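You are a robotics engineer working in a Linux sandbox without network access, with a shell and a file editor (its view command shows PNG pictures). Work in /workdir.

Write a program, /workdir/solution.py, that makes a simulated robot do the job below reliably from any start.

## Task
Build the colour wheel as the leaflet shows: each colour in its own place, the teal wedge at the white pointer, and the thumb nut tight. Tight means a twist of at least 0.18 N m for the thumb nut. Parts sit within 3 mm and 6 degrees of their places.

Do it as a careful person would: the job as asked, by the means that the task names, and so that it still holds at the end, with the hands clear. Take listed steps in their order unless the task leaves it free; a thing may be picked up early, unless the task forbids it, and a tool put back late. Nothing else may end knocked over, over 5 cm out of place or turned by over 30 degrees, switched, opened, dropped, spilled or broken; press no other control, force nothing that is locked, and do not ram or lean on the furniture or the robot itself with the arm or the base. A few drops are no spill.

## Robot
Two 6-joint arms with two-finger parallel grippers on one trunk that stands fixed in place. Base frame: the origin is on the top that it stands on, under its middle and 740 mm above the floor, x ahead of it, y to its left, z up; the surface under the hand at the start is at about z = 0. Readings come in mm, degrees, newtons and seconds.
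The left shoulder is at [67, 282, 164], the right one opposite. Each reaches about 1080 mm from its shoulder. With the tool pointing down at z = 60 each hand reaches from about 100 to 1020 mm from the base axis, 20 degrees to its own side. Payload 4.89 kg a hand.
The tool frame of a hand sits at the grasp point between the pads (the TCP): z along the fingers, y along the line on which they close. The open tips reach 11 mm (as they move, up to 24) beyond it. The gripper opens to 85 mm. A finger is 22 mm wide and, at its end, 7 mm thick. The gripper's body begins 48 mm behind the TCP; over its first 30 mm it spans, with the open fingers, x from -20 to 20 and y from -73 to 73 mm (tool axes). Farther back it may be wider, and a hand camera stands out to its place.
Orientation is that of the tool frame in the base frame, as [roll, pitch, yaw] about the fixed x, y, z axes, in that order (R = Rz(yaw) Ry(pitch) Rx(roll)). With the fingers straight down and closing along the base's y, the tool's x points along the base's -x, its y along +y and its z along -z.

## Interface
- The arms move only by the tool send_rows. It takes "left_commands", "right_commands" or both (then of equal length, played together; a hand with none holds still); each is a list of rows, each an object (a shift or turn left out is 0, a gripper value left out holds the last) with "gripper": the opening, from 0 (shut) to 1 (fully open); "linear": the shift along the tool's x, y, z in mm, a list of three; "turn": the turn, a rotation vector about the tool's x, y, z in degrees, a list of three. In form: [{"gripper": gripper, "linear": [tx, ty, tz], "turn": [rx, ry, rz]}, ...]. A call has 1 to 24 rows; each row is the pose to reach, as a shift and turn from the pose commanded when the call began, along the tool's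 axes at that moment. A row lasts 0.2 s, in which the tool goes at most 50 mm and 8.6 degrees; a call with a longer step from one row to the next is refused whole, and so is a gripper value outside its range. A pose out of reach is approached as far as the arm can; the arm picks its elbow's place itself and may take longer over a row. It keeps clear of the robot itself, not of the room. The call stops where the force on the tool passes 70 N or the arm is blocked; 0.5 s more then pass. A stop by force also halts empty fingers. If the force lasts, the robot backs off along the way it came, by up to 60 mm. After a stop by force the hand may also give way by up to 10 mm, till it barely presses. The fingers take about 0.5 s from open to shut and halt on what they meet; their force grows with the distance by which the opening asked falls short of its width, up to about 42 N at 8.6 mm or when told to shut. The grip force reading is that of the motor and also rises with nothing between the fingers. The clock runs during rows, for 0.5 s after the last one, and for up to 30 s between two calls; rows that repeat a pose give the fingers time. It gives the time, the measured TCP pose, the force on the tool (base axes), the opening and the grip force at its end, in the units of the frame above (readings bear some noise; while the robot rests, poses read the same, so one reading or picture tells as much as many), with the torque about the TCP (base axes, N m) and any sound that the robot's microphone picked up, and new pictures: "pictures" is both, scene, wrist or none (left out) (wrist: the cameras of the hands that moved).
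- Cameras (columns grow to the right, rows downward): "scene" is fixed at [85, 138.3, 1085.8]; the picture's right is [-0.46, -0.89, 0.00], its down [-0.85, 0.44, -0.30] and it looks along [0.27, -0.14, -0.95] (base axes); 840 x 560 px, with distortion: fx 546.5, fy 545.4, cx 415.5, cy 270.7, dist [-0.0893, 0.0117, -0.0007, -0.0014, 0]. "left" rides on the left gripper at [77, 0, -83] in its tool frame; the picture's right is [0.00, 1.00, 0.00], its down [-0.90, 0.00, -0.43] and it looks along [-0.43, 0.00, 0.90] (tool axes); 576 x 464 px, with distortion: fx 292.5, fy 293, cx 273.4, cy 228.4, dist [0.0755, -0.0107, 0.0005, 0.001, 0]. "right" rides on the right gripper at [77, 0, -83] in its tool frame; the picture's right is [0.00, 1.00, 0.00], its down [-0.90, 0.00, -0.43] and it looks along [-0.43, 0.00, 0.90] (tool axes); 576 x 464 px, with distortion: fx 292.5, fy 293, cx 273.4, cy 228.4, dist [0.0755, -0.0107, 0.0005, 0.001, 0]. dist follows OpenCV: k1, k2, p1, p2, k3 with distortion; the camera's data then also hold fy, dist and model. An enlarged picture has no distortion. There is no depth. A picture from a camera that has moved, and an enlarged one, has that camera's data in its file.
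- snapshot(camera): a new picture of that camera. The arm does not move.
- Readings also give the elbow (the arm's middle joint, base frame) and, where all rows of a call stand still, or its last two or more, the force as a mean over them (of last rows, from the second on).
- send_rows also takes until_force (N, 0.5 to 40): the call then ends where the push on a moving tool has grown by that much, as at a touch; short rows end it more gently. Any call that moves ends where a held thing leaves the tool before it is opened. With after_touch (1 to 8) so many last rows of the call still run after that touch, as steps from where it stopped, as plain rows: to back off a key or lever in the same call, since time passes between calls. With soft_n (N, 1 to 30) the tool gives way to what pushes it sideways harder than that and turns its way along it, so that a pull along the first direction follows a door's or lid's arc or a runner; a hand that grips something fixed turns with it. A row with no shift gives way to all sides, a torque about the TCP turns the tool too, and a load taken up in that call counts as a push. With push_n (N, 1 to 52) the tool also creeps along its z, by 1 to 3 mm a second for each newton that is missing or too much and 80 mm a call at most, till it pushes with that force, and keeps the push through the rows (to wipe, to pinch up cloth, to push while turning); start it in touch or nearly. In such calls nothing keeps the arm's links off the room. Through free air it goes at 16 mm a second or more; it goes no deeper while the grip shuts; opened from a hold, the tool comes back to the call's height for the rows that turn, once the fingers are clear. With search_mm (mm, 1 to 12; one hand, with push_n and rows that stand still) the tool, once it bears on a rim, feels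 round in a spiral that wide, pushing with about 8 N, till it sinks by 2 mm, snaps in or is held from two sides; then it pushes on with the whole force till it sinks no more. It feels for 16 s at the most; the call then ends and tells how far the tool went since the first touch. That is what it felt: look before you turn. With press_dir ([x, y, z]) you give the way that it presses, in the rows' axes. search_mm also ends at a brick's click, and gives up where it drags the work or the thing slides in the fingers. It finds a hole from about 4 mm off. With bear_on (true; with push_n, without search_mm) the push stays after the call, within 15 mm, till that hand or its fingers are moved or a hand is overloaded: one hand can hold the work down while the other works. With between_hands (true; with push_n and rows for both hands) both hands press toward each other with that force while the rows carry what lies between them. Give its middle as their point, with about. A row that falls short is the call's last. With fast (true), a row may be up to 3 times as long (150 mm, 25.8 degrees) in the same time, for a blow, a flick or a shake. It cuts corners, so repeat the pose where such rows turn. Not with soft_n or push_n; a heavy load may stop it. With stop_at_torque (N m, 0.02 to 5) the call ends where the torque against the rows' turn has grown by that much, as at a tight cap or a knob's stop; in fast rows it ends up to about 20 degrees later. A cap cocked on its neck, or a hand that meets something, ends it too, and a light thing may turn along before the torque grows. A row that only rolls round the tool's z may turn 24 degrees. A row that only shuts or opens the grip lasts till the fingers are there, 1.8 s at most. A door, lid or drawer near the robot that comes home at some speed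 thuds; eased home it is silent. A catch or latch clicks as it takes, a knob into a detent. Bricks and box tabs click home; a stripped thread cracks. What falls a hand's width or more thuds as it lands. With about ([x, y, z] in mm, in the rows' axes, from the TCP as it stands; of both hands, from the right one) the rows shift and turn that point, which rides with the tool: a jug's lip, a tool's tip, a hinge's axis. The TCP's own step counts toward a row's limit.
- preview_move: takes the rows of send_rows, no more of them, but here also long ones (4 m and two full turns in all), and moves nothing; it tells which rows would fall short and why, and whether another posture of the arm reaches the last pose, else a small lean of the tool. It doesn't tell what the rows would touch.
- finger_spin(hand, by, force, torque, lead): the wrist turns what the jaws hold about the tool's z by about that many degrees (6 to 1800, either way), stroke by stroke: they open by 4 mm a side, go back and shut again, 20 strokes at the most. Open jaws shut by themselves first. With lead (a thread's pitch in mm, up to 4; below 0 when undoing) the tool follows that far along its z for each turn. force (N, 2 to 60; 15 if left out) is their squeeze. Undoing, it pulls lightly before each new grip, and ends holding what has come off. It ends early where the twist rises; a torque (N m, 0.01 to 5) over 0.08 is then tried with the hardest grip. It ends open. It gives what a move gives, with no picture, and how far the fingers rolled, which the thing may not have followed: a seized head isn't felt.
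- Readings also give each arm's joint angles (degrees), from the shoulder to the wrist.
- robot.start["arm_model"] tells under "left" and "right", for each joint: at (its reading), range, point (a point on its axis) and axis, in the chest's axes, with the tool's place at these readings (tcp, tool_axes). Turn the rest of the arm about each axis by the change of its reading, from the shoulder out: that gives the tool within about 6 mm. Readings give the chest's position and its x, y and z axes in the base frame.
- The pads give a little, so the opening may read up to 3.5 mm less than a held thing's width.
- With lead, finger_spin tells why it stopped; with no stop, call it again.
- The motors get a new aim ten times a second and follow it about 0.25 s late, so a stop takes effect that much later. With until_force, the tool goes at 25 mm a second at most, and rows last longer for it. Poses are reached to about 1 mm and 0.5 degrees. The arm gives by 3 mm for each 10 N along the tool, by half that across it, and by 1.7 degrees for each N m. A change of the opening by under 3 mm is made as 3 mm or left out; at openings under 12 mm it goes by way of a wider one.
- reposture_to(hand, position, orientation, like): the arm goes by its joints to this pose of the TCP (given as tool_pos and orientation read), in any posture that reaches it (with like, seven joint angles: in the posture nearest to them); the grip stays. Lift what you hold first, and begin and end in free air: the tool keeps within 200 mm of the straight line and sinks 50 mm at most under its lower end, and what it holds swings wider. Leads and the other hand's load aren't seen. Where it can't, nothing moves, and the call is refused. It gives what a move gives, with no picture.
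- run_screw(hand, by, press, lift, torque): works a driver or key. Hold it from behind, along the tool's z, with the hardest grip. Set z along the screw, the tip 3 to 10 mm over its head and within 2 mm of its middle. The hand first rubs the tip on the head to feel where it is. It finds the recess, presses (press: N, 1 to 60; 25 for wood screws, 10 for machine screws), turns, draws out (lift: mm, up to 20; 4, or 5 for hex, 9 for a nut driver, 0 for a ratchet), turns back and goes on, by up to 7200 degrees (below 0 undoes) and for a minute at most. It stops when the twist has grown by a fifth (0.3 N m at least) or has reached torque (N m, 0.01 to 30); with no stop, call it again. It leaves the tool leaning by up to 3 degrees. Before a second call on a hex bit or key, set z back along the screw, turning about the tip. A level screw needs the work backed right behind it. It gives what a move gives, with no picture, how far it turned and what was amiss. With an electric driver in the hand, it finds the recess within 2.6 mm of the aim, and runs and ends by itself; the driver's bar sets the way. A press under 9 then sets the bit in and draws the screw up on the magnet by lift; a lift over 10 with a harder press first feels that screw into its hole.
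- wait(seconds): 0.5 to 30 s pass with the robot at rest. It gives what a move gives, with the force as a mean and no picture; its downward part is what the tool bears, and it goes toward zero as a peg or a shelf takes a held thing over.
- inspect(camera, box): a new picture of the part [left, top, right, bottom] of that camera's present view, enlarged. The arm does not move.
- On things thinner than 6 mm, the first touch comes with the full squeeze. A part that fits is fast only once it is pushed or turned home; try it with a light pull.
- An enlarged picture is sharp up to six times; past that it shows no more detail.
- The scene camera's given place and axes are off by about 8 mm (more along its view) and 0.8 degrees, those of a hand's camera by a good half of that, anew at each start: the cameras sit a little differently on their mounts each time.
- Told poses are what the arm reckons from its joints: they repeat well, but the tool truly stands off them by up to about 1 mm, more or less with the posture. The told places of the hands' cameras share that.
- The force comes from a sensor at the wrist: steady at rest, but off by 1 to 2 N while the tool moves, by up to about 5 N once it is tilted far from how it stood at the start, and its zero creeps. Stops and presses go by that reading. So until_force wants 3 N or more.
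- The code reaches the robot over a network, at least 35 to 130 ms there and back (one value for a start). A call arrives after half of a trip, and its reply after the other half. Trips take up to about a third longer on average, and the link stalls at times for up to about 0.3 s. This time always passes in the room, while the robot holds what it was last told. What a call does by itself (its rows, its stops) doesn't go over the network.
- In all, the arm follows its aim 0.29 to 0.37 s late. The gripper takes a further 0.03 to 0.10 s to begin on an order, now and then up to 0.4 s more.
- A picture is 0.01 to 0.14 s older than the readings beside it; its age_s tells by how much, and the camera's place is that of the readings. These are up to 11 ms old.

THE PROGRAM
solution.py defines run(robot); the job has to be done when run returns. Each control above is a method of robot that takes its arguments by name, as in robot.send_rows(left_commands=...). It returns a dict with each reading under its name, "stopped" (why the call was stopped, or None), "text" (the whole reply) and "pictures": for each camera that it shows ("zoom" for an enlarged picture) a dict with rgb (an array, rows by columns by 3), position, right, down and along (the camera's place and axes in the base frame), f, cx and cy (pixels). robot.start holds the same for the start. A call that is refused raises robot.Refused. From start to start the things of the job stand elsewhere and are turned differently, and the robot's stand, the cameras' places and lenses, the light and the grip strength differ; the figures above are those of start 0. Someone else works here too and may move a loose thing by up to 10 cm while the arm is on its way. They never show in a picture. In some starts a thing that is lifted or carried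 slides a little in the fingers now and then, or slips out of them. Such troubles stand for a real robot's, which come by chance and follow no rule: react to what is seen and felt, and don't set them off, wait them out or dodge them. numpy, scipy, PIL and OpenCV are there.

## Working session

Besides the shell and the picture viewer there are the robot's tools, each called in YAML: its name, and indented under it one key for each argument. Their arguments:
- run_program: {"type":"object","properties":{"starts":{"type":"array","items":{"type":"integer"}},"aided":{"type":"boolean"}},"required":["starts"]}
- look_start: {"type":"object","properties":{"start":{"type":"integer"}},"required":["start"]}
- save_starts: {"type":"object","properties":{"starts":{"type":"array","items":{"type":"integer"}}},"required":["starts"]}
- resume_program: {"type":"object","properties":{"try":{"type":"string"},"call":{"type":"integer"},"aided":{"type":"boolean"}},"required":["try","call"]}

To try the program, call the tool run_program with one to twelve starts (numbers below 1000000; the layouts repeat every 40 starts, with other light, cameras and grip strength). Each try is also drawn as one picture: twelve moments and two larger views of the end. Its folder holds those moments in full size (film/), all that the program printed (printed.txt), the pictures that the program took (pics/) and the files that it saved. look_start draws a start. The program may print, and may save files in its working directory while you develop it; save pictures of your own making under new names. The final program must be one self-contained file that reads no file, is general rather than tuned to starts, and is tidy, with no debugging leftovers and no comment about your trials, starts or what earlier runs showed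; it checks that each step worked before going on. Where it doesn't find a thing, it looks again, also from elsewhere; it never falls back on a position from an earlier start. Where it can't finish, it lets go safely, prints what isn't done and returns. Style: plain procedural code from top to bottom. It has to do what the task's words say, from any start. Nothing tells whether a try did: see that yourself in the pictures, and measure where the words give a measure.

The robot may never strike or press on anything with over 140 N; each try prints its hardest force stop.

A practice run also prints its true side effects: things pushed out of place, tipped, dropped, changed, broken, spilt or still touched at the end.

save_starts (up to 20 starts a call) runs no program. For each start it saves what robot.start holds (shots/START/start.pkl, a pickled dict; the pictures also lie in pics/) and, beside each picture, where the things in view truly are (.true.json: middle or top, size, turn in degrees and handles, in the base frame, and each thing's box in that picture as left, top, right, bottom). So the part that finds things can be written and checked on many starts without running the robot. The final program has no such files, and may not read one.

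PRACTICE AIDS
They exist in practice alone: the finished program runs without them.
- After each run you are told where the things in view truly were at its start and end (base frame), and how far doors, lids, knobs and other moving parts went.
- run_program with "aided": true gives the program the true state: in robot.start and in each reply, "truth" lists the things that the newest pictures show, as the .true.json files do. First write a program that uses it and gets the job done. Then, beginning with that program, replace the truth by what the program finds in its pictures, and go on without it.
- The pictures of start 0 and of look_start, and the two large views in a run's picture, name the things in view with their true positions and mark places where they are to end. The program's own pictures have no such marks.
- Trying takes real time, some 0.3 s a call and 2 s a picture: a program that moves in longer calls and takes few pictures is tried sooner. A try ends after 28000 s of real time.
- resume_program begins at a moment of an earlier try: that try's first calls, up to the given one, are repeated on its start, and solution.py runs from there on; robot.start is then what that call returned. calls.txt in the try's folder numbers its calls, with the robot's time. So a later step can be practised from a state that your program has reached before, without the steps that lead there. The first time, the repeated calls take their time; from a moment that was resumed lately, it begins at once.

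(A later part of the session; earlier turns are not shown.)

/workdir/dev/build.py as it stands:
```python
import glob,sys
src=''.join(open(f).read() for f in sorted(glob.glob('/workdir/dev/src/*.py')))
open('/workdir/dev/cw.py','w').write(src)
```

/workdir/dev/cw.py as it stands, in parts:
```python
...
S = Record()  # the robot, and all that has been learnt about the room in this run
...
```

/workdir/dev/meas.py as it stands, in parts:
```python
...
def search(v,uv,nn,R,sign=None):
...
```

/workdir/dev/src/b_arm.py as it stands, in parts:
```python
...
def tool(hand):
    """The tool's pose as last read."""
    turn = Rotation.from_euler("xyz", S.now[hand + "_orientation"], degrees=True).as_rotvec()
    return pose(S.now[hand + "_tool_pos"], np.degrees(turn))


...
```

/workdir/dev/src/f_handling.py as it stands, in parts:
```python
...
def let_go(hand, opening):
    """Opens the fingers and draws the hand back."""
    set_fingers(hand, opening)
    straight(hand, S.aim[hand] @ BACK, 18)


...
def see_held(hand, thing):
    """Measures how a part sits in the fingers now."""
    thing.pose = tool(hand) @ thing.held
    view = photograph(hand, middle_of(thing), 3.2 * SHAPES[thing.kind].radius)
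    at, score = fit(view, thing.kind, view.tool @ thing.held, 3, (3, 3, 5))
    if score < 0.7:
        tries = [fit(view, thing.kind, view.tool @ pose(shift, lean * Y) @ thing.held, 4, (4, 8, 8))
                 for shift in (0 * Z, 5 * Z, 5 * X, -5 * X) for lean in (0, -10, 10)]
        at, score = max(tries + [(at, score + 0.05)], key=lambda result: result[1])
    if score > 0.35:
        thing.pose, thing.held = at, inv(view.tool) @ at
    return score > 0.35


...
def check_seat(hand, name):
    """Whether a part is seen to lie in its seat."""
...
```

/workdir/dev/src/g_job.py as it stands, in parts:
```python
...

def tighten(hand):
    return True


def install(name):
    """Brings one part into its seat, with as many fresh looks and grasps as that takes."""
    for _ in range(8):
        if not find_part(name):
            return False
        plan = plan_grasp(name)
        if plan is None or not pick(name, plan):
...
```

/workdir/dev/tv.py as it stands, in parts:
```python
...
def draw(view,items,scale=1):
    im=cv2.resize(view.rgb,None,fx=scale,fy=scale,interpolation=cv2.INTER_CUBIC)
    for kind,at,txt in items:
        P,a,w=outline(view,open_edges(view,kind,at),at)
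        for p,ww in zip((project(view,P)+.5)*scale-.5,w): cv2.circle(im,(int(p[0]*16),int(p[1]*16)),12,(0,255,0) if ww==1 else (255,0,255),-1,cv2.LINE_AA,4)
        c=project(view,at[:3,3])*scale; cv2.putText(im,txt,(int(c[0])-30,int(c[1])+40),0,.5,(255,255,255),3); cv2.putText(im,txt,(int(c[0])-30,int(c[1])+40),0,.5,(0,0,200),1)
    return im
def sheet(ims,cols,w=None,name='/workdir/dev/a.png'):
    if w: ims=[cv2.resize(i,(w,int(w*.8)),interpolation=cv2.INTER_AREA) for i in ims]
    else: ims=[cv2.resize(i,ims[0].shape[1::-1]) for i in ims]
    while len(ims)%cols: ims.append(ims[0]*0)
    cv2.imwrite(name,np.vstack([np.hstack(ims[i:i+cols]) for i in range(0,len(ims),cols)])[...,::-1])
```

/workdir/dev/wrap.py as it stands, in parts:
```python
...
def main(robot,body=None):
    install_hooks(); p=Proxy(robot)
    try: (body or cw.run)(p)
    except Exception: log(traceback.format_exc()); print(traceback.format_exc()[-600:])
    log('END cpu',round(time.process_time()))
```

run_program:
  starts: [0,3]

```text
start 0: the program ran to its end; ended at 383 s after 278 calls; force stops 0; side effects: none; picture: runs/011_start0/film.png
truly, at the start (base frame, mm): teal wedge middle [167.0, -248.0, 16.0], turned -100.0 degrees; navy wedge middle [226.0, 247.0, 28.0], turned 128.0 degrees; plum wedge middle [358.0, -244.0, 28.0], turned -110.0 degrees; pink wedge middle [362.0, 230.0, 28.0], turned 90.0 degrees; red wedge middle [185.0, -154.0, 21.0], turned -174.0 degrees; coral wedge middle [458.0, 230.0, 28.0], turned -90.0 degrees; mustard wedge middle [358.0, -151.0, 28.0], turned -65.0 degrees; cream wedge middle [212.0, 347.0, 28.0], turned 95.0 degrees; brown wedge middle [462.0, -150.0, 28.0], turned 90.0 degrees; sage wedge middle [358.0, 325.0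, 28.0], turned -80.0 degrees; white sample disc middle [316.0, 480.0, 18.0], turned 171.0 degrees; grey sample disc middle [194.0, 438.0, 18.0], turned -33.0 degrees; black sample disc middle [445.0, 420.0, 23.0], turned -90.0 degrees; gold sample disc middle [460.0, 325.0, 23.0], turned -90.0 degrees; hub plate middle [465.0, -260.0, 21.0], turned -90.0 degrees; steel washer middle [330.0, -345.0, 22.0], turned -90.0 degrees
truly, at the end (base frame, mm): teal wedge middle [419.0, 40.0, 52.0], turned -90.0 degrees; navy wedge middle [406.0, 3.0, 52.0], turned -127.0 degrees; plum wedge middle [374.0, -19.0, 52.0], turned -162.0 degrees; pink wedge middle [363.0, 230.0, 28.0], turned 90.0 degrees; red wedge middle [185.0, -154.0, 21.0], turned -174.0 degrees; coral wedge middle [458.0, 230.0, 28.0], turned -90.0 degrees; mustard wedge middle [358.0, -151.0, 28.0], turned -65.0 degrees; cream wedge middle [213.0, 347.0, 28.0], turned 95.0 degrees; brown wedge middle [463.0, -150.0, 28.0], turned 90.0 degrees; sage wedge middle [358.0, 325.0, 28.0], turned -80.0 degrees; white sample disc middle [316.0, 480.0, 18.0], turned 171.0 degrees; grey sample disc middle [193.0, 438.0, 18.0], turned -33.0 degrees; black sample disc middle [445.0, 420.0, 23.0], turned -90.0 degrees; gold sample disc middle [460.0, 325.0, 23.0], turned -90.0 degrees; steel washer middle [330.0, -345.0, 22.0], turned -90.0 degrees; thumb nut middle [248.0, -368.0, 26.0], turned 96.0 degrees

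start 3: the program ran to its end; ended at 335 s after 238 calls; force stops 0; side effects: none; picture: runs/011_start3/film.png
truly, at the start (base frame, mm): teal wedge middle [164.0, -267.0, 16.0], turned -177.0 degrees; navy wedge middle [258.0, 179.0, 28.0], turned -65.0 degrees; plum wedge middle [358.0, -294.0, 28.0], turned -110.0 degrees; pink wedge middle [362.0, 180.0, 28.0], turned 90.0 degrees; red wedge middle [257.0, -233.0, 28.0], turned 9.0 degrees; coral wedge middle [484.0, 171.0, 28.0], turned -163.0 degrees; mustard wedge middle [358.0, -201.0, 28.0], turned -65.0 degrees; cream wedge middle [243.0, 278.0, 28.0], turned 24.0 degrees; brown wedge middle [462.0, -200.0, 28.0], turned 90.0 degrees; sage wedge middle [358.0, 275.0, 28.0], turned -80.0 degrees; white sample disc middle [208.0, 375.0, 23.0], turned 85.0 degrees; grey sample disc middle [265.0, 370.0, 23.0], turned -90.0 degrees; black sample disc middle [445.0, 370.0, 23.0], turned -90.0 degrees; gold sample disc middle [460.0, 275.0, 23.0], turned -90.0 degrees; hub plate middle [465.0, -310.0, 21.0], turned -90.0 degrees; steel washer middle [330.0, -395.0, 22.0], turned -90.0 degrees
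truly, at the end (base frame, mm): teal wedge middle [419.0, -10.0, 52.0], turned -90.0 degrees; navy wedge middle [407.0, -48.0, 52.0], turned -126.0 degrees; plum wedge middle [374.0, -71.0, 52.0], turned -162.0 degrees; pink wedge middle [363.0, 180.0, 28.0], turned 90.0 degrees; red wedge middle [258.0, -233.0, 28.0], turned 9.0 degrees; coral wedge middle [484.0, 172.0, 28.0], turned -162.0 degrees; mustard wedge middle [358.0, -201.0, 28.0], turned -65.0 degrees; cream wedge middle [243.0, 278.0, 28.0], turned 24.0 degrees; brown wedge middle [463.0, -200.0, 28.0], turned 90.0 degrees; sage wedge middle [358.0, 275.0, 28.0], turned -80.0 degrees; white sample disc middle [208.0, 375.0, 23.0], turned 85.0 degrees; grey sample disc middle [265.0, 370.0, 23.0], turned -90.0 degrees; black sample disc middle [445.0, 370.0, 23.0], turned -90.0 degrees; gold sample disc middle [460.0, 275.0, 23.0], turned -90.0 degrees; hub plate middle [465.0, -310.0, 21.0], turned -90.0 degrees; steel washer middle [330.0, -395.0, 22.0], turned -90.0 degrees
```

```bash
cd /workdir/runs; cut -c1-260 011_start3/log.txt; grep -n "touch\|wheel {" 011_start0/log.txt | cut -c1-420
```

```text
   0    0.0 locate_wheel
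   3    3.2  = locate_wheel True 
   3    3.2 calibrate left
  16   23.8  = calibrate None cpu1.7
  16   23.8 calibrate right
  31   53.1  = calibrate None cpu1.5
  31   53.1 wheel {'left': '<[354.8  -9.4  -0. ] t0.0>', 'right': '<[354.4  -9.5  -0. ] t0.0>'} 2.302022 [array([-0.09, -1.99, -1.97]), array([ 0.86,  2.73, -1.67])]
  31   53.1 survey
  34   56.3   = detect [wedge[356.2 273.7  23. ]t0 s0.73 c[  2. -35.  10.], wedge[361.4 179.3  25.3]t0 s0.80 c[ 35.  11. -22.], disc[264.4 371.   22.4]t1 s0.91 c[ -4. -16. -21.], disc[460.3 274.1  19.3]t2 s0.85 c[16.  4. 32.], disc[445.  369.2  25.5]t15 s0.71 
  34   56.3  saved 1
  37   62.7   = detect [wedge[362.2 179.5  26.5]t0 s0.78 c[ 39.  12. -22.], wedge[257.1 177.3  23.8]t0 s0.72 c[-16. -33. -43.], wedge[242.8 276.   20.9]t0 s0.69 c[ 42. -10.  -8.], wedge[357.5 274.4  26.1]t0 s0.66 c[  1. -36.  11.], disc[265.1 370.3  20. ]t2 s0
  37   62.7  saved 2
  40   69.3   = detect [wedge[485.1 171.3  22.6]t4 s0.83 c[18. 27. -0.], wedge[357.  276.2  24.2]t0 s0.74 c[  1. -36.  10.], wedge[362.  180.6  26.1]t0 s0.68 c[ 35.  12. -23.], disc[445.8 373.   19.1]t2 s0.93 c[-65. -13. -20.], disc[460.5 276.3  20.3]t3 s0.83 
  40   69.3  saved 3
  43   74.3   = detect [wedge[358.7 275.6  23.7]t0 s0.83 c[  0. -37.  11.], wedge[257.4 179.4  26.2]t0 s0.79 c[-22. -35. -45.], wedge[362.9 180.1  25.7]t0 s0.77 c[ 36.  13. -23.], wedge[243.  278.9  25.3]t0 s0.71 c[ 42. -10.  -9.], disc[208.1 376.2  22.7]t5 s0
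  43   74.3  saved 4
  46   79.6   = detect [wedge[ 255.6 -233.1   25.6]t0 s0.82 c[-30.  66. -14.], wedge[ 356.7 -294.    26.7]t0 s0.81 c[-24.  21. -37.], wedge[ 355.7 -201.9   21.5]t0 s0.74 c[17.  1. 38.], wedge[ 462.4 -201.9   18.7]t0 s0.70 c[-30.   8.  -8.], hub[ 464.8 -312.4  
  46   79.6  saved 5
  49   85.1   = detect [wedge[ 162.5 -267.6   13.9]t0 s0.89 c[  6. -64. -20.], wedge[ 256.8 -233.6   25.7]t0 s0.83 c[-30.  68. -14.], wedge[ 357.9 -295.2   24.8]t0 s0.82 c[-28.  25. -43.], wedge[ 358.2 -201.6   24.4]t0 s0.77 c[14. -0. 41.], washer[ 330.8 -399.
  49   85.1  saved 6
  52   92.7   = detect [hub[ 464.9 -309.4   19.1]t0 s0.88 c[ 33. -12.  -9.], wedge[ 357.2 -198.6   24.2]t0 s0.73 c[13.  1. 46.], wedge[ 462.1 -199.7   28.2]t0 s0.73 c[-36.  10.  -9.], wedge[ 356.9 -293.    25.6]t0 s0.54 c[-24.  24. -43.], washer[ 328.6 -394.4 
  52   92.7  saved 7
  55  101.0   = detect [wedge[ 357.7 -293.7   25.6]t0 s0.81 c[-25.  26. -44.], wedge[ 257.2 -231.7   23.6]t0 s0.73 c[-33.  70. -15.], nut[ 261.7 -435.4   21.5]t5 s0.74 c[ 4.  5. 28.], washer[ 329.8 -395.1   18.7]t0 s0.87 c[-23.  -7. -13.]] cpu2.6
  55  101.0  saved 8
  55  101.0  = survey None cpu22.0
  55  101.0 {'wheel': 'wheel[354.8  -9.4  48. ]t0', 'teal wedge': 'wedge[ 162.5 -267.6   13.9]t0 s0.89 c[  6. -64. -20.]', 'navy wedge': 'wedge[257.4 179.4  26.2]t0 s0.79 c[-22. -35. -45.]', 'plum wedge': 'wedge[ 357.9 -295.2   24.8]t0 s0.82 c[-28.  25. -43.]'
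  64  115.0 touch left 0.0 24.062311439898217 [(np.float64(37.2), np.float64(2.1)), (np.float64(37.2), np.float64(4.2)), (np.float64(37.0), np.float64(6.2))]
  75  127.5 touch left 0.0 24.062311439898217 [(np.float64(37.2), np.float64(2.0)), (np.float64(36.9), np.float64(3.1)), (np.float64(36.9), np.float64(5.8)), (np.float64(36.8), np.float64(8.5))]
 102  159.6 touch right 0.0 24.062311439898217 [(np.float64(30.5), np.float64(0.0)), (np.float64(29.3), np.float64(0.0)), (np.float64(28.3), np.float64(0.1)), (np.float64(27.4), np.float64(-0.3)), (np.float64(26.4), np.float64(0.2)), (np.float64(25.6), np.floa
 127  186.9 touch right 0.0 24.062311439898217 [(np.float64(30.9), np.float64(0.4)), (np.float64(30.1), np.float64(-0.2)), (np.float64(29.1), np.float64(0.6)), (np.float64(28.1), np.float64(0.6)), (np.float64(27.2), np.float64(-0.1)), (np.float64(25.9), np.flo
 128  188.3 install teal wedge
 128  188.3  spot teal wedge [ 162.5 -267.6   13.9] 210 170
 131  191.9    = detect [wedge[ 163.5 -267.2   15.6]t0 s0.92 c[ -1. -74. -22.]] 
 131  191.9   saved 9
 131  191.9   = spot True cpu1.1
 131  191.9   = plan_grasp plan(right cost 39 rest None w15 lean 12 U[ 25. 160.  43.   7.  99. 129.]) cpu1.2
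 131  191.9  pick teal wedge plan(right cost 39 rest None w15 lean 12 U[ 25. 160.  43.   7.  99. 12
 134  198.8   fit 10 pick wedge s0.77 d [-0.31 -0.33 -0.02] r [ 0.1  0.  -0.1]
 138  206.8   = pick True 
 138  206.8  put_in right teal wedge
 142  214.7    fit 11 see_held wedge s0.68 d [-0.64  0.45 -0.03] r [-1.2  0.5 -0.2]
 142  214.7    fit  see_held wedge s0.69 d [-0.73  0.43  0.06] r [-1.5  0.6 -0.3]
 142  214.7    fit  see_held wedge s0.47 d [-0.62 -0.41 -0.8 ] r [-4.6  1.5  1.4]
 142  214.7    fit  see_held wedge s0.69 d [ 6.1  -1.61  0.34] r [-5.1 -8.5 -0.2]
 142  214.7    fit  see_held wedge s0.70 d [-1.66  0.73  4.86] r [-1.3  0.6 -0.2]
 142  214.7    fit  see_held wedge s0.38 d [-8.52  0.15  3.32] r [-3.5 10.3 -4.9]
 142  214.7    fit  see_held wedge s0.41 d [ 5.84 -2.63 -0.06] r [-4.4 -6.5 -0.7]
 142  214.7    fit  see_held wedge s0.69 d [ 3.91 -0.87  1.18] r [-1.6  0.7 -0.3]
 142  214.7    fit  see_held wedge s0.69 d [-3.03  1.08 -0.19] r [ 1.2 10.1 -0.4]
 142  214.7    fit  see_held wedge s0.28 d [-4.2   3.45  0.89] r [ 7.9  4.6 -4.1]
 142  214.7    fit  see_held wedge s0.40 d [ 0.58 -1.81 -2.8 ] r [-5.2  3.1 -0.8]
 142  214.7    fit  see_held wedge s0.23 d [-2.99  1.91 -0.75] r [-0.3  2.6  3.4]
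 142  214.7    fit  see_held wedge s0.70 d [ 1.46 -0.32 -0.8 ] r [-5.  -8.5 -0.2]
 144  216.1    fit 12 see_wheel wheel s0.94 d [0.29 0.1  0.21] r [ 0.1  0.  -0. ]
 147  219.6    fit 13 see_held wedge s0.71 d [0.08 0.06 0.34] r [-0.2 -1.3  0.3]
 149  220.9    fit 14 see_wheel wheel s0.92 d [ 0.35  0.12 -0.05] r [ 0.1  0.  -0. ]
 152  223.7    fit 15 see_held wedge s0.72 d [-0.07 -0.01 -0.32] r [ 0.2  1.1 -0.2]
 154  224.9    fit 16 see_wheel wheel s0.94 d [0.22 0.3  0.05] r [ 0.1  0.  -0. ]
 156  226.2    ! send_rows stopped in row 13 (right hand): the force on the tool changed by as much as was asked; the commanded pose now lies on the row's line, as far along as the tool got | right joints allow a turn about the tool's z of: [120.0, -220.0] sto
 157  230.8    = feel False 
 158  231.9   = put_in True 
 162  236.1    fit 17 see_wheel wheel s0.89 d [ 0.13  0.2  -0.06] r [ 0.1  0.  -0. ]
 164  237.4   fit 18 check_seat wedge s0.75 d [-0.2  -0.17  0.88] r [-0.1 -0.1  0.1]
 164  237.4   = check_seat True 
 164  237.4  = install True cpu3.4
 164  237.4 install navy wedge
 164  237.4  spot navy wedge [257.4 179.4  26.2] 210 170
 168  246.0    = detect [wedge[257.8 180.1  27.5]t0 s0.78 c[-22. -34. -45.]] 
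 168  246.0   saved 19
 168  246.0   = spot True 
 168  246.0   = plan_grasp plan(left cost 19 rest None w15 lean 0 U[-24. 281.  53.  -0.  90. -49.]) cpu1.5
 168  246.0  pick navy wedge plan(left cost 19 rest None w15 lean 0 U[-24. 281.  53.  -0.  90. -49.
 171  251.0   fit 20 pick wedge s0.67 d [ 0.29  0.15 -0.17] r [ 0.1 -0.1 -0. ]
 175  258.8   = pick True 
 175  258.8  put_in left navy wedge
 180  264.5    fit 21 see_held wedge s0.65 d [-0.56  1.71 -0.03] r [-0.5  0.8 -0. ]
 180  264.5    fit  see_held wedge s0.68 d [-0.62  1.71  0.05] r [-0.8  1.2 -0.1]
 180  264.5    fit  see_held wedge s0.48 d [-3.73  2.04  1.06] r [-4.5  0.9 -1.3]
 180  264.5    fit  see_held wedge s0.52 d [-1.29  2.41  2.91] r [1.6 2.7 0.6]
 180  264.5    fit  see_held wedge s0.69 d [-0.55  1.67  4.91] r [-0.7  0.9 -0.1]
 180  264.5    fit  see_held wedge s0.50 d [-4.2   2.99  4.04] r [-0.3  4.3 -0.5]
 180  264.5    fit  see_held wedge s0.37 d [-0.96  2.2   3.33] r [0.8 1.9 0.1]
 180  264.5    fit  see_held wedge s0.54 d [-0.92  0.85  4.86] r [-1.6  2.4 -0.3]
 180  264.5    fit  see_held wedge s0.50 d [-2.18  2.33  1.72] r [ 1.8  4.3 -1.9]
 180  264.5    fit  see_held wedge s0.37 d [0.07 0.08 1.01] r [-6.7 -3.4  0.1]
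 180  264.5    fit  see_held wedge s0.38 d [-3.18  1.99  4.29] r [ 1.8  3.2 -0.5]
 180  264.5    fit  see_held wedge s0.33 d [-3.72 -0.53  1.68] r [-4.1  2.6 -1. ]
 180  264.5    fit  see_held wedge s0.56 d [ 0.85  0.71 -0.18] r [-6.7 -6.5 -0.7]
 182  265.9    fit 22 see_wheel wheel s0.92 d [ 0.19  0.41 -0.08] r [-0. -0. -0.]
 185  269.4    fit 23 see_held wedge s0.66 d [-0.16  0.15  0.28] r [-0.5  0.5 -0. ]
 185  269.4    fit  see_held wedge s0.65 d [-0.21  0.15  0.33] r [-0.6  0.6 -0.1]
 185  269.4    fit  see_held wedge s0.37 d [-1.63 -1.86  1.71] r [-8.8 -3.2 -1.6]
 185  269.4    fit  see_held wedge s0.56 d [1.37 0.93 1.38] r [ 3.5 -0.1 -1.1]
 185  269.4    fit  see_held wedge s0.67 d [-0.18  0.01  5.11] r [-0.7  0.5 -0.2]
 185  269.4    fit  see_held wedge s0.69 d [-5.67  4.19  4.47] r [5.9 7.9 0.3]
 185  269.4    fit  see_held wedge s0.44 d [2.53 0.46 0.13] r [ 0.  -6.6 -0.6]
 185  269.4    fit  see_held wedge s0.42 d [ 2.35 -1.87  0.45] r [-3.8 -5.1 -0.6]
 185  269.4    fit  see_held wedge s0.65 d [-1.8   1.37 -0.16] r [5.9 8.  0.1]
 185  269.4    fit  see_held wedge s0.53 d [ 1.72 -1.09 -2.64] r [-5.3 -4.6 -0.1]
 185  269.4    fit  see_held wedge s0.69 d [-4.08  3.03  0.06] r [-0.2  0.3  0.1]
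 185  269.4    fit  see_held wedge s0.25 d [-0.46  2.84  1.35] r [ 5.7 -1.1  1.6]
 185  269.4    fit  see_held wedge s0.61 d [ 1.45 -1.03 -0.48] r [-6.3 -7.3 -0.1]
 187  270.8    fit 24 see_wheel wheel s0.86 d [ 0.3   0.53 -0.02] r [ 0.  0. -0.]
 190  273.5    fit 25 see_held wedge s0.62 d [-0.16  0.04  0.32] r [-0.1  0.3 -0. ]
 190  273.5    fit  see_held wedge s0.62 d [-0.18  0.04  0.34] r [-0.1  0.4 -0.1]
 190  273.5    fit  see_held wedge s0.65 d [-5.79  4.2  -0.11] r [5.8 8.3 0.2]
 190  273.5    fit  see_held wedge s0.63 d [ 2.16  0.05 -0.07] r [ 3.9 -0.2 -0.7]
 190  273.5    fit  see_held wedge s0.66 d [-0.14 -0.12  5.12] r [-0.2  0.1 -0. ]
 190  273.5    fit  see_held wedge s0.69 d [-5.56  3.99  4.45] r [5.8 7.8 0.3]
 190  273.5    fit  see_held wedge s0.46 d [ 2.76 -0.3   1.59] r [ 2.8 -1.7 -0.5]
 190  273.5    fit  see_held wedge s0.59 d [ 2.39 -2.32  1.76] r [-0.4 -0.4  0.1]
 190  273.5    fit  see_held wedge s0.63 d [-1.79  1.25 -0.1 ] r [5.7 8.3 0.2]
 190  273.5    fit  see_held wedge s0.54 d [ 1.94 -2.36 -0.32] r [-6.7 -2.   0.6]
 190  273.5    fit  see_held wedge s0.47 d [-4.73  3.29  2.38] r [2.2 3.8 0.1]
 190  273.5    fit  see_held wedge s0.42 d [-6.98  4.34  4.94] r [ 3.4  7.3 -3. ]
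 190  273.5    fit  see_held wedge s0.61 d [ 1.43 -1.11 -0.49] r [-6.  -7.6 -0.3]
 192  274.9    fit 26 see_wheel wheel s0.88 d [ 0.18  0.48 -0.  ] r [0. 0. 0.]
 194  276.1    ! send_rows stopped in row 13 (left hand): the force on the tool changed by as much as was asked; the commanded pose now lies on the row's line, as far along as the tool got | left joints allow a turn about the tool's z of: [180.0, -170.0] stopp
 195  280.5    = feel False 
 196  281.6   = put_in True 
 200  285.8    fit 27 see_wheel wheel s0.95 d [ 0.16  0.34 -0.07] r [ 0. -0. -0.]
 202  287.1   fit 28 check_seat wedge s0.64 d [ 0.19 -0.63  0.59] r [ 0.1 -0.   0.3]
 202  287.1   = check_seat True 
 202  287.1  = install True cpu3.6
 202  287.1 install plum wedge
 202  287.1  spot plum wedge [ 357.9 -295.2   24.8] 210 170
 205  290.9    = detect [wedge[ 357.5 -293.5   27.4]t0 s0.81 c[-25.  26. -44.]] 
 205  290.9   saved 29
 205  290.9   = spot True 
 205  290.9   = plan_grasp plan(right cost 13 rest None w15 lean 0 U[ -2. 296.  53.   0.  90. -41.]) cpu1.3
 205  290.9  pick plum wedge plan(right cost 13 rest None w15 lean 0 U[ -2. 296.  53.   0.  90. -41
 208  296.1   fit 30 pick wedge s0.79 d [-0.08  0.16 -0.04] r [0.  0.  0.1]
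 212  303.9   = pick True 
 212  303.9  put_in right plum wedge
 216  311.9    fit 31 see_held wedge s0.76 d [-0.17  0.79 -0.06] r [-1.   0.8 -1. ]
 218  313.2    fit 32 see_wheel wheel s0.92 d [ 0.23 -0.04 -0.07] r [0.1 0.  0. ]
 221  316.7    fit 33 see_held wedge s0.76 d [ 0.05 -0.08  0.01] r [-0.1 -0.1 -0.1]
 223  318.0    fit 34 see_wheel wheel s0.95 d [ 0.22 -0.4  -0.1 ] r [ 0. -0. -0.]
 226  320.7    fit 35 see_held wedge s0.77 d [ 0.03  0.15 -0.17] r [0.3 0.3 0.3]
 228  322.0    fit 36 see_wheel wheel s0.93 d [ 0.38 -0.25 -0.03] r [ 0. -0.  0.]
 230  323.2    ! send_rows stopped in row 13 (right hand): the force on the tool changed by as much as was asked; the commanded pose now lies on the row's line, as far along as the tool got | right joints allow a turn about the tool's z of: [130.0, -210.0] sto
 231  328.1    = feel False 
 232  329.2   = put_in True 
 236  333.4    fit 37 see_wheel wheel s0.93 d [ 0.38 -0.15  0.19] r [ 0.1  0.  -0. ]
 238  334.7   fit 38 check_seat wedge s0.80 d [-0.12 -0.61  0.07] r [-0. -1. -0.]
 238  334.7   = check_seat True 
 238  334.7  = install True cpu3.1
 238  334.7 END cpu 38
7:  29   49.1 wheel {'left': '<[355.7  39.6  -0. ] t0.0>', 'right': '<[355.7  40.4  -0. ] t0.0>'} 2.515418 [array([ 3.82, -0.77, -0.09]), array([ 3.31, -1.11,  4.89])]
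27:  80  128.1 touch left 0.0 24.062311439898217 [(np.float64(31.6), np.float64(0.2)), (np.float64(30.8), np.float64(0.2)), (np.float64(29.7), np.float64(0.2)), (np.float64(28.6), np.float64(0.0)), (np.float64(27.5), np.float64(0.1)), (np.float64(26.4), np.float64(0.2)), (np.float64(25.5), np.float64(0.5)), (np.float64(24.4), np.float64(0.6)), (np.float64(23.9), np.float64(1.8)), (np.float64(23.9), np.float64(3.4)), 
28: 105  155.6 touch left 0.0 24.062311439898217 [(np.float64(31.0), np.float64(0.3)), (np.float64(30.2), np.float64(0.3)), (np.float64(29.0), np.float64(0.5)), (np.float64(28.0), np.float64(0.4)), (np.float64(27.0), np.float64(0.3)), (np.float64(25.9), np.float64(0.7)), (np.float64(24.7), np.float64(0.3)), (np.float64(24.1), np.float64(0.7)), (np.float64(24.1), np.float64(3.0)), (np.float64(24.1), np.float64(5.8)), 
29: 130  187.4 touch right 0.0 24.062311439898217 [(np.float64(30.0), np.float64(-0.4)), (np.float64(28.8), np.float64(-0.7)), (np.float64(27.9), np.float64(-0.6)), (np.float64(27.0), np.float64(-0.1)), (np.float64(25.7), np.float64(-0.3)), (np.float64(25.0), np.float64(-0.4)), (np.float64(24.0), np.float64(0.3)), (np.float64(23.9), np.float64(2.5)), (np.float64(23.9), np.float64(5.0)), (np.float64(23.9), np.float64(
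30: 155  215.1 touch right 0.0 24.062311439898217 [(np.float64(30.8), np.float64(-0.4)), (np.float64(29.9), np.float64(-0.4)), (np.float64(28.9), np.float64(-0.1)), (np.float64(28.0), np.float64(0.0)), (np.float64(26.7), np.float64(-0.4)), (np.float64(25.8), np.float64(-0.4)), (np.float64(24.9), np.float64(0.1)), (np.float64(23.9), np.float64(0.2)), (np.float64(23.8), np.float64(2.3)), (np.float64(23.8), np.float64(4
```

```bash
cd /workdir/dev && cat > fv.py <<'E'
from tv import *
np.set_printoptions(precision=2,suppress=True,linewidth=200)
def load(f):
    d=pickle.load(open(f,'rb')); v=d['view']; v.rgb=cv2.imdecode(v.rgb,1)
    light=np.log(v.rgb.astype(np.float32)+30); v.tones=cv2.GaussianBlur(light@np.float32([[0.33,1.1,0],[0.45,-1.1,0.8],[0.22,0,-0.8]]),(0,0),.8); return d
def show(d,scale=1):
    v=d['view']
    if 'found' in d: return draw(v,[(t.kind,t.pose,f"{t.kind} {t.score:.2f}") for t in d['found']],scale)
    return draw(v,[(d['kind'],d['at'],f"{d['score']:.2f}")],scale)
if __name__=='__main__':
    # fv.py cols width run:n,n,n ...
    ims=[]
    for a in sys.argv[3:]:
        r,ns=a.split(':')
        for n in ns.split(','):
            raw=n.endswith('r'); d=load(glob.glob(f'/workdir/runs/{r}/fits/{int(n.rstrip("r")):04d}*')[0]); ims.append(d['view'].rgb if raw else show(d))
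    sheet(ims,int(sys.argv[1]),int(sys.argv[2]))
E
python3 fv.py 3 576 011_start3:11,12,21,25,35,38
```

```text
(no output)
```

View /workdir/dev/a.png

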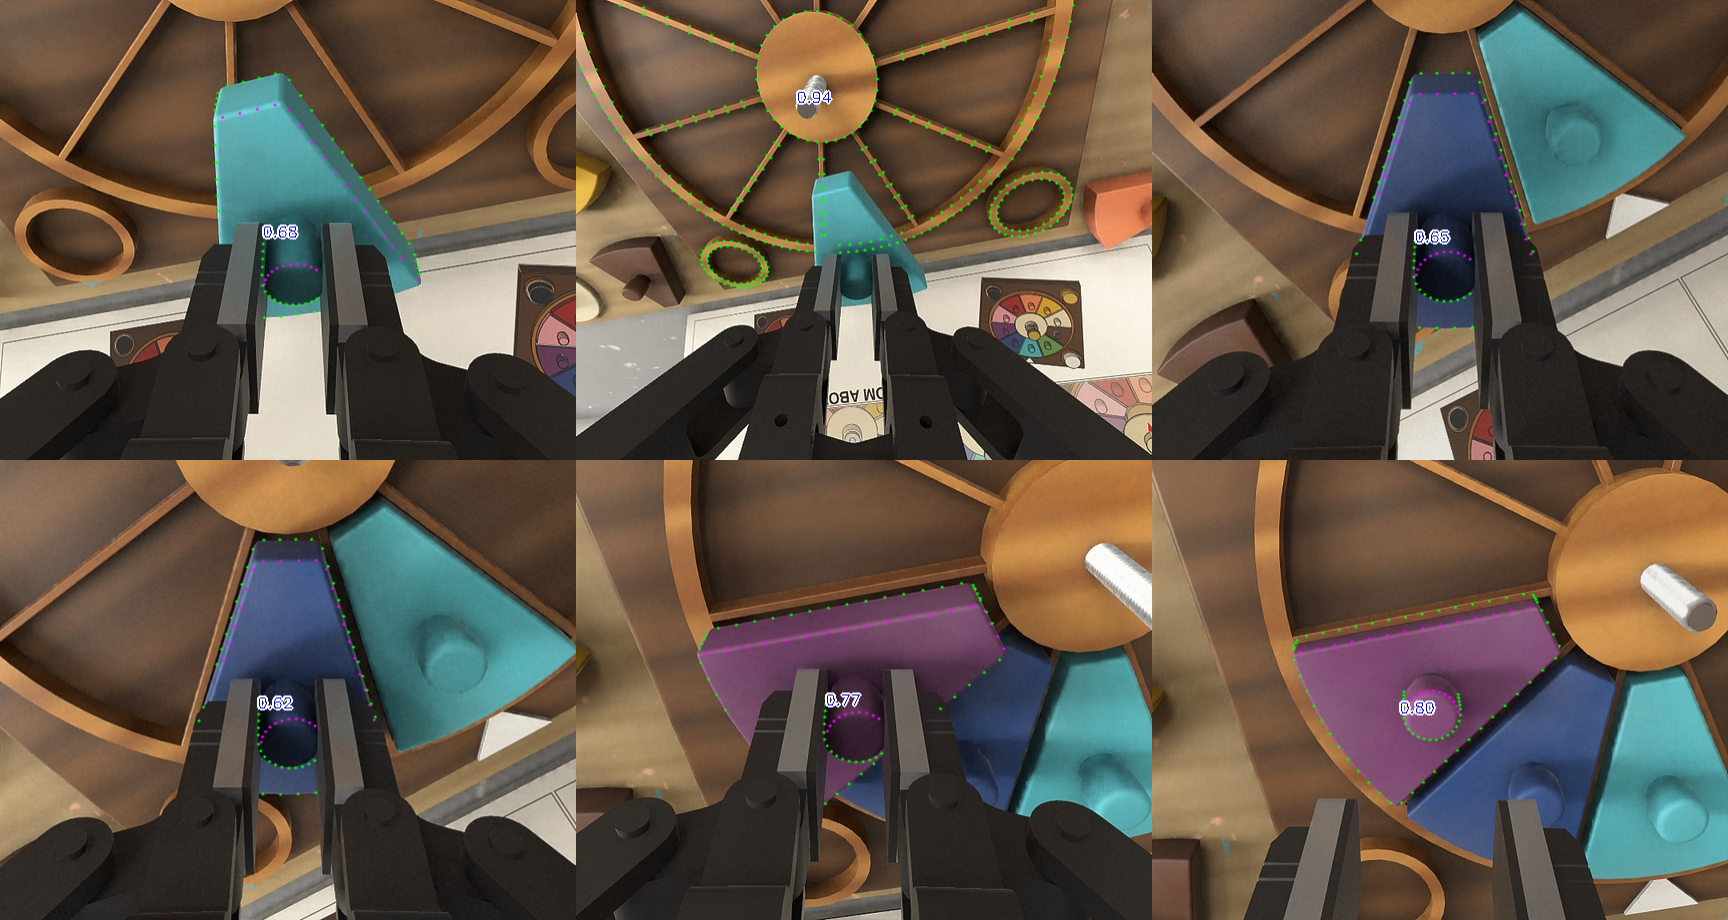

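```bash
cd /workdir/dev && cat > ed.py <<'E'
def sub(f,a,b):
    f='/workdir/dev/src/'+f; s=open(f).read(); assert s.count(a)==1,(f,a,s.count(a)); open(f,'w').write(s.replace(a,b))
def func(f,name,new):
    """replace a whole top-level function"""
    import re
    f='/workdir/dev/src/'+f; s=open(f).read(); m=re.search(r'^def '+name+r'\(.*?(?=^\S|\Z)',s,re.S|re.M) if False else None
    a=s.index('def '+name+'('); m=re.search(r'\n\n\n\S',s[a:]); b=a+m.start() if m else len(s.rstrip('\n'))
    open(f,'w').write(s[:a]+new.strip('\n')+s[b:] if new else s[:a-3]+s[b:])
E
python3 - <<'E'
from ed import *
sub('f_handling.py','    if score < 0.7:\n        tries','    if score < 0.5:\n        tries')
func('g_job.py','tighten','''
def tighten(hand):
    for _ in range(4):
        S.now = S.robot.finger_spin(hand=hand, by=1800, force=15, torque=0.3, lead=1.25)
        S.aim[hand] = tool(hand)
        if S.now["stopped"]:
            break
    let_go(hand, 50)
    return check_seat(hand, "thumb nut")
''')
E
python3 build.py
cat > /workdir/solution.py <<'E'
import os,sys
os.environ.setdefault('OMP_NUM_THREADS','1'); os.environ.setdefault('OPENBLAS_NUM_THREADS','1')
sys.path.insert(0,'/workdir/dev')
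import wrap
def run(robot): wrap.main(robot)
E
```

```text
(no output)
```

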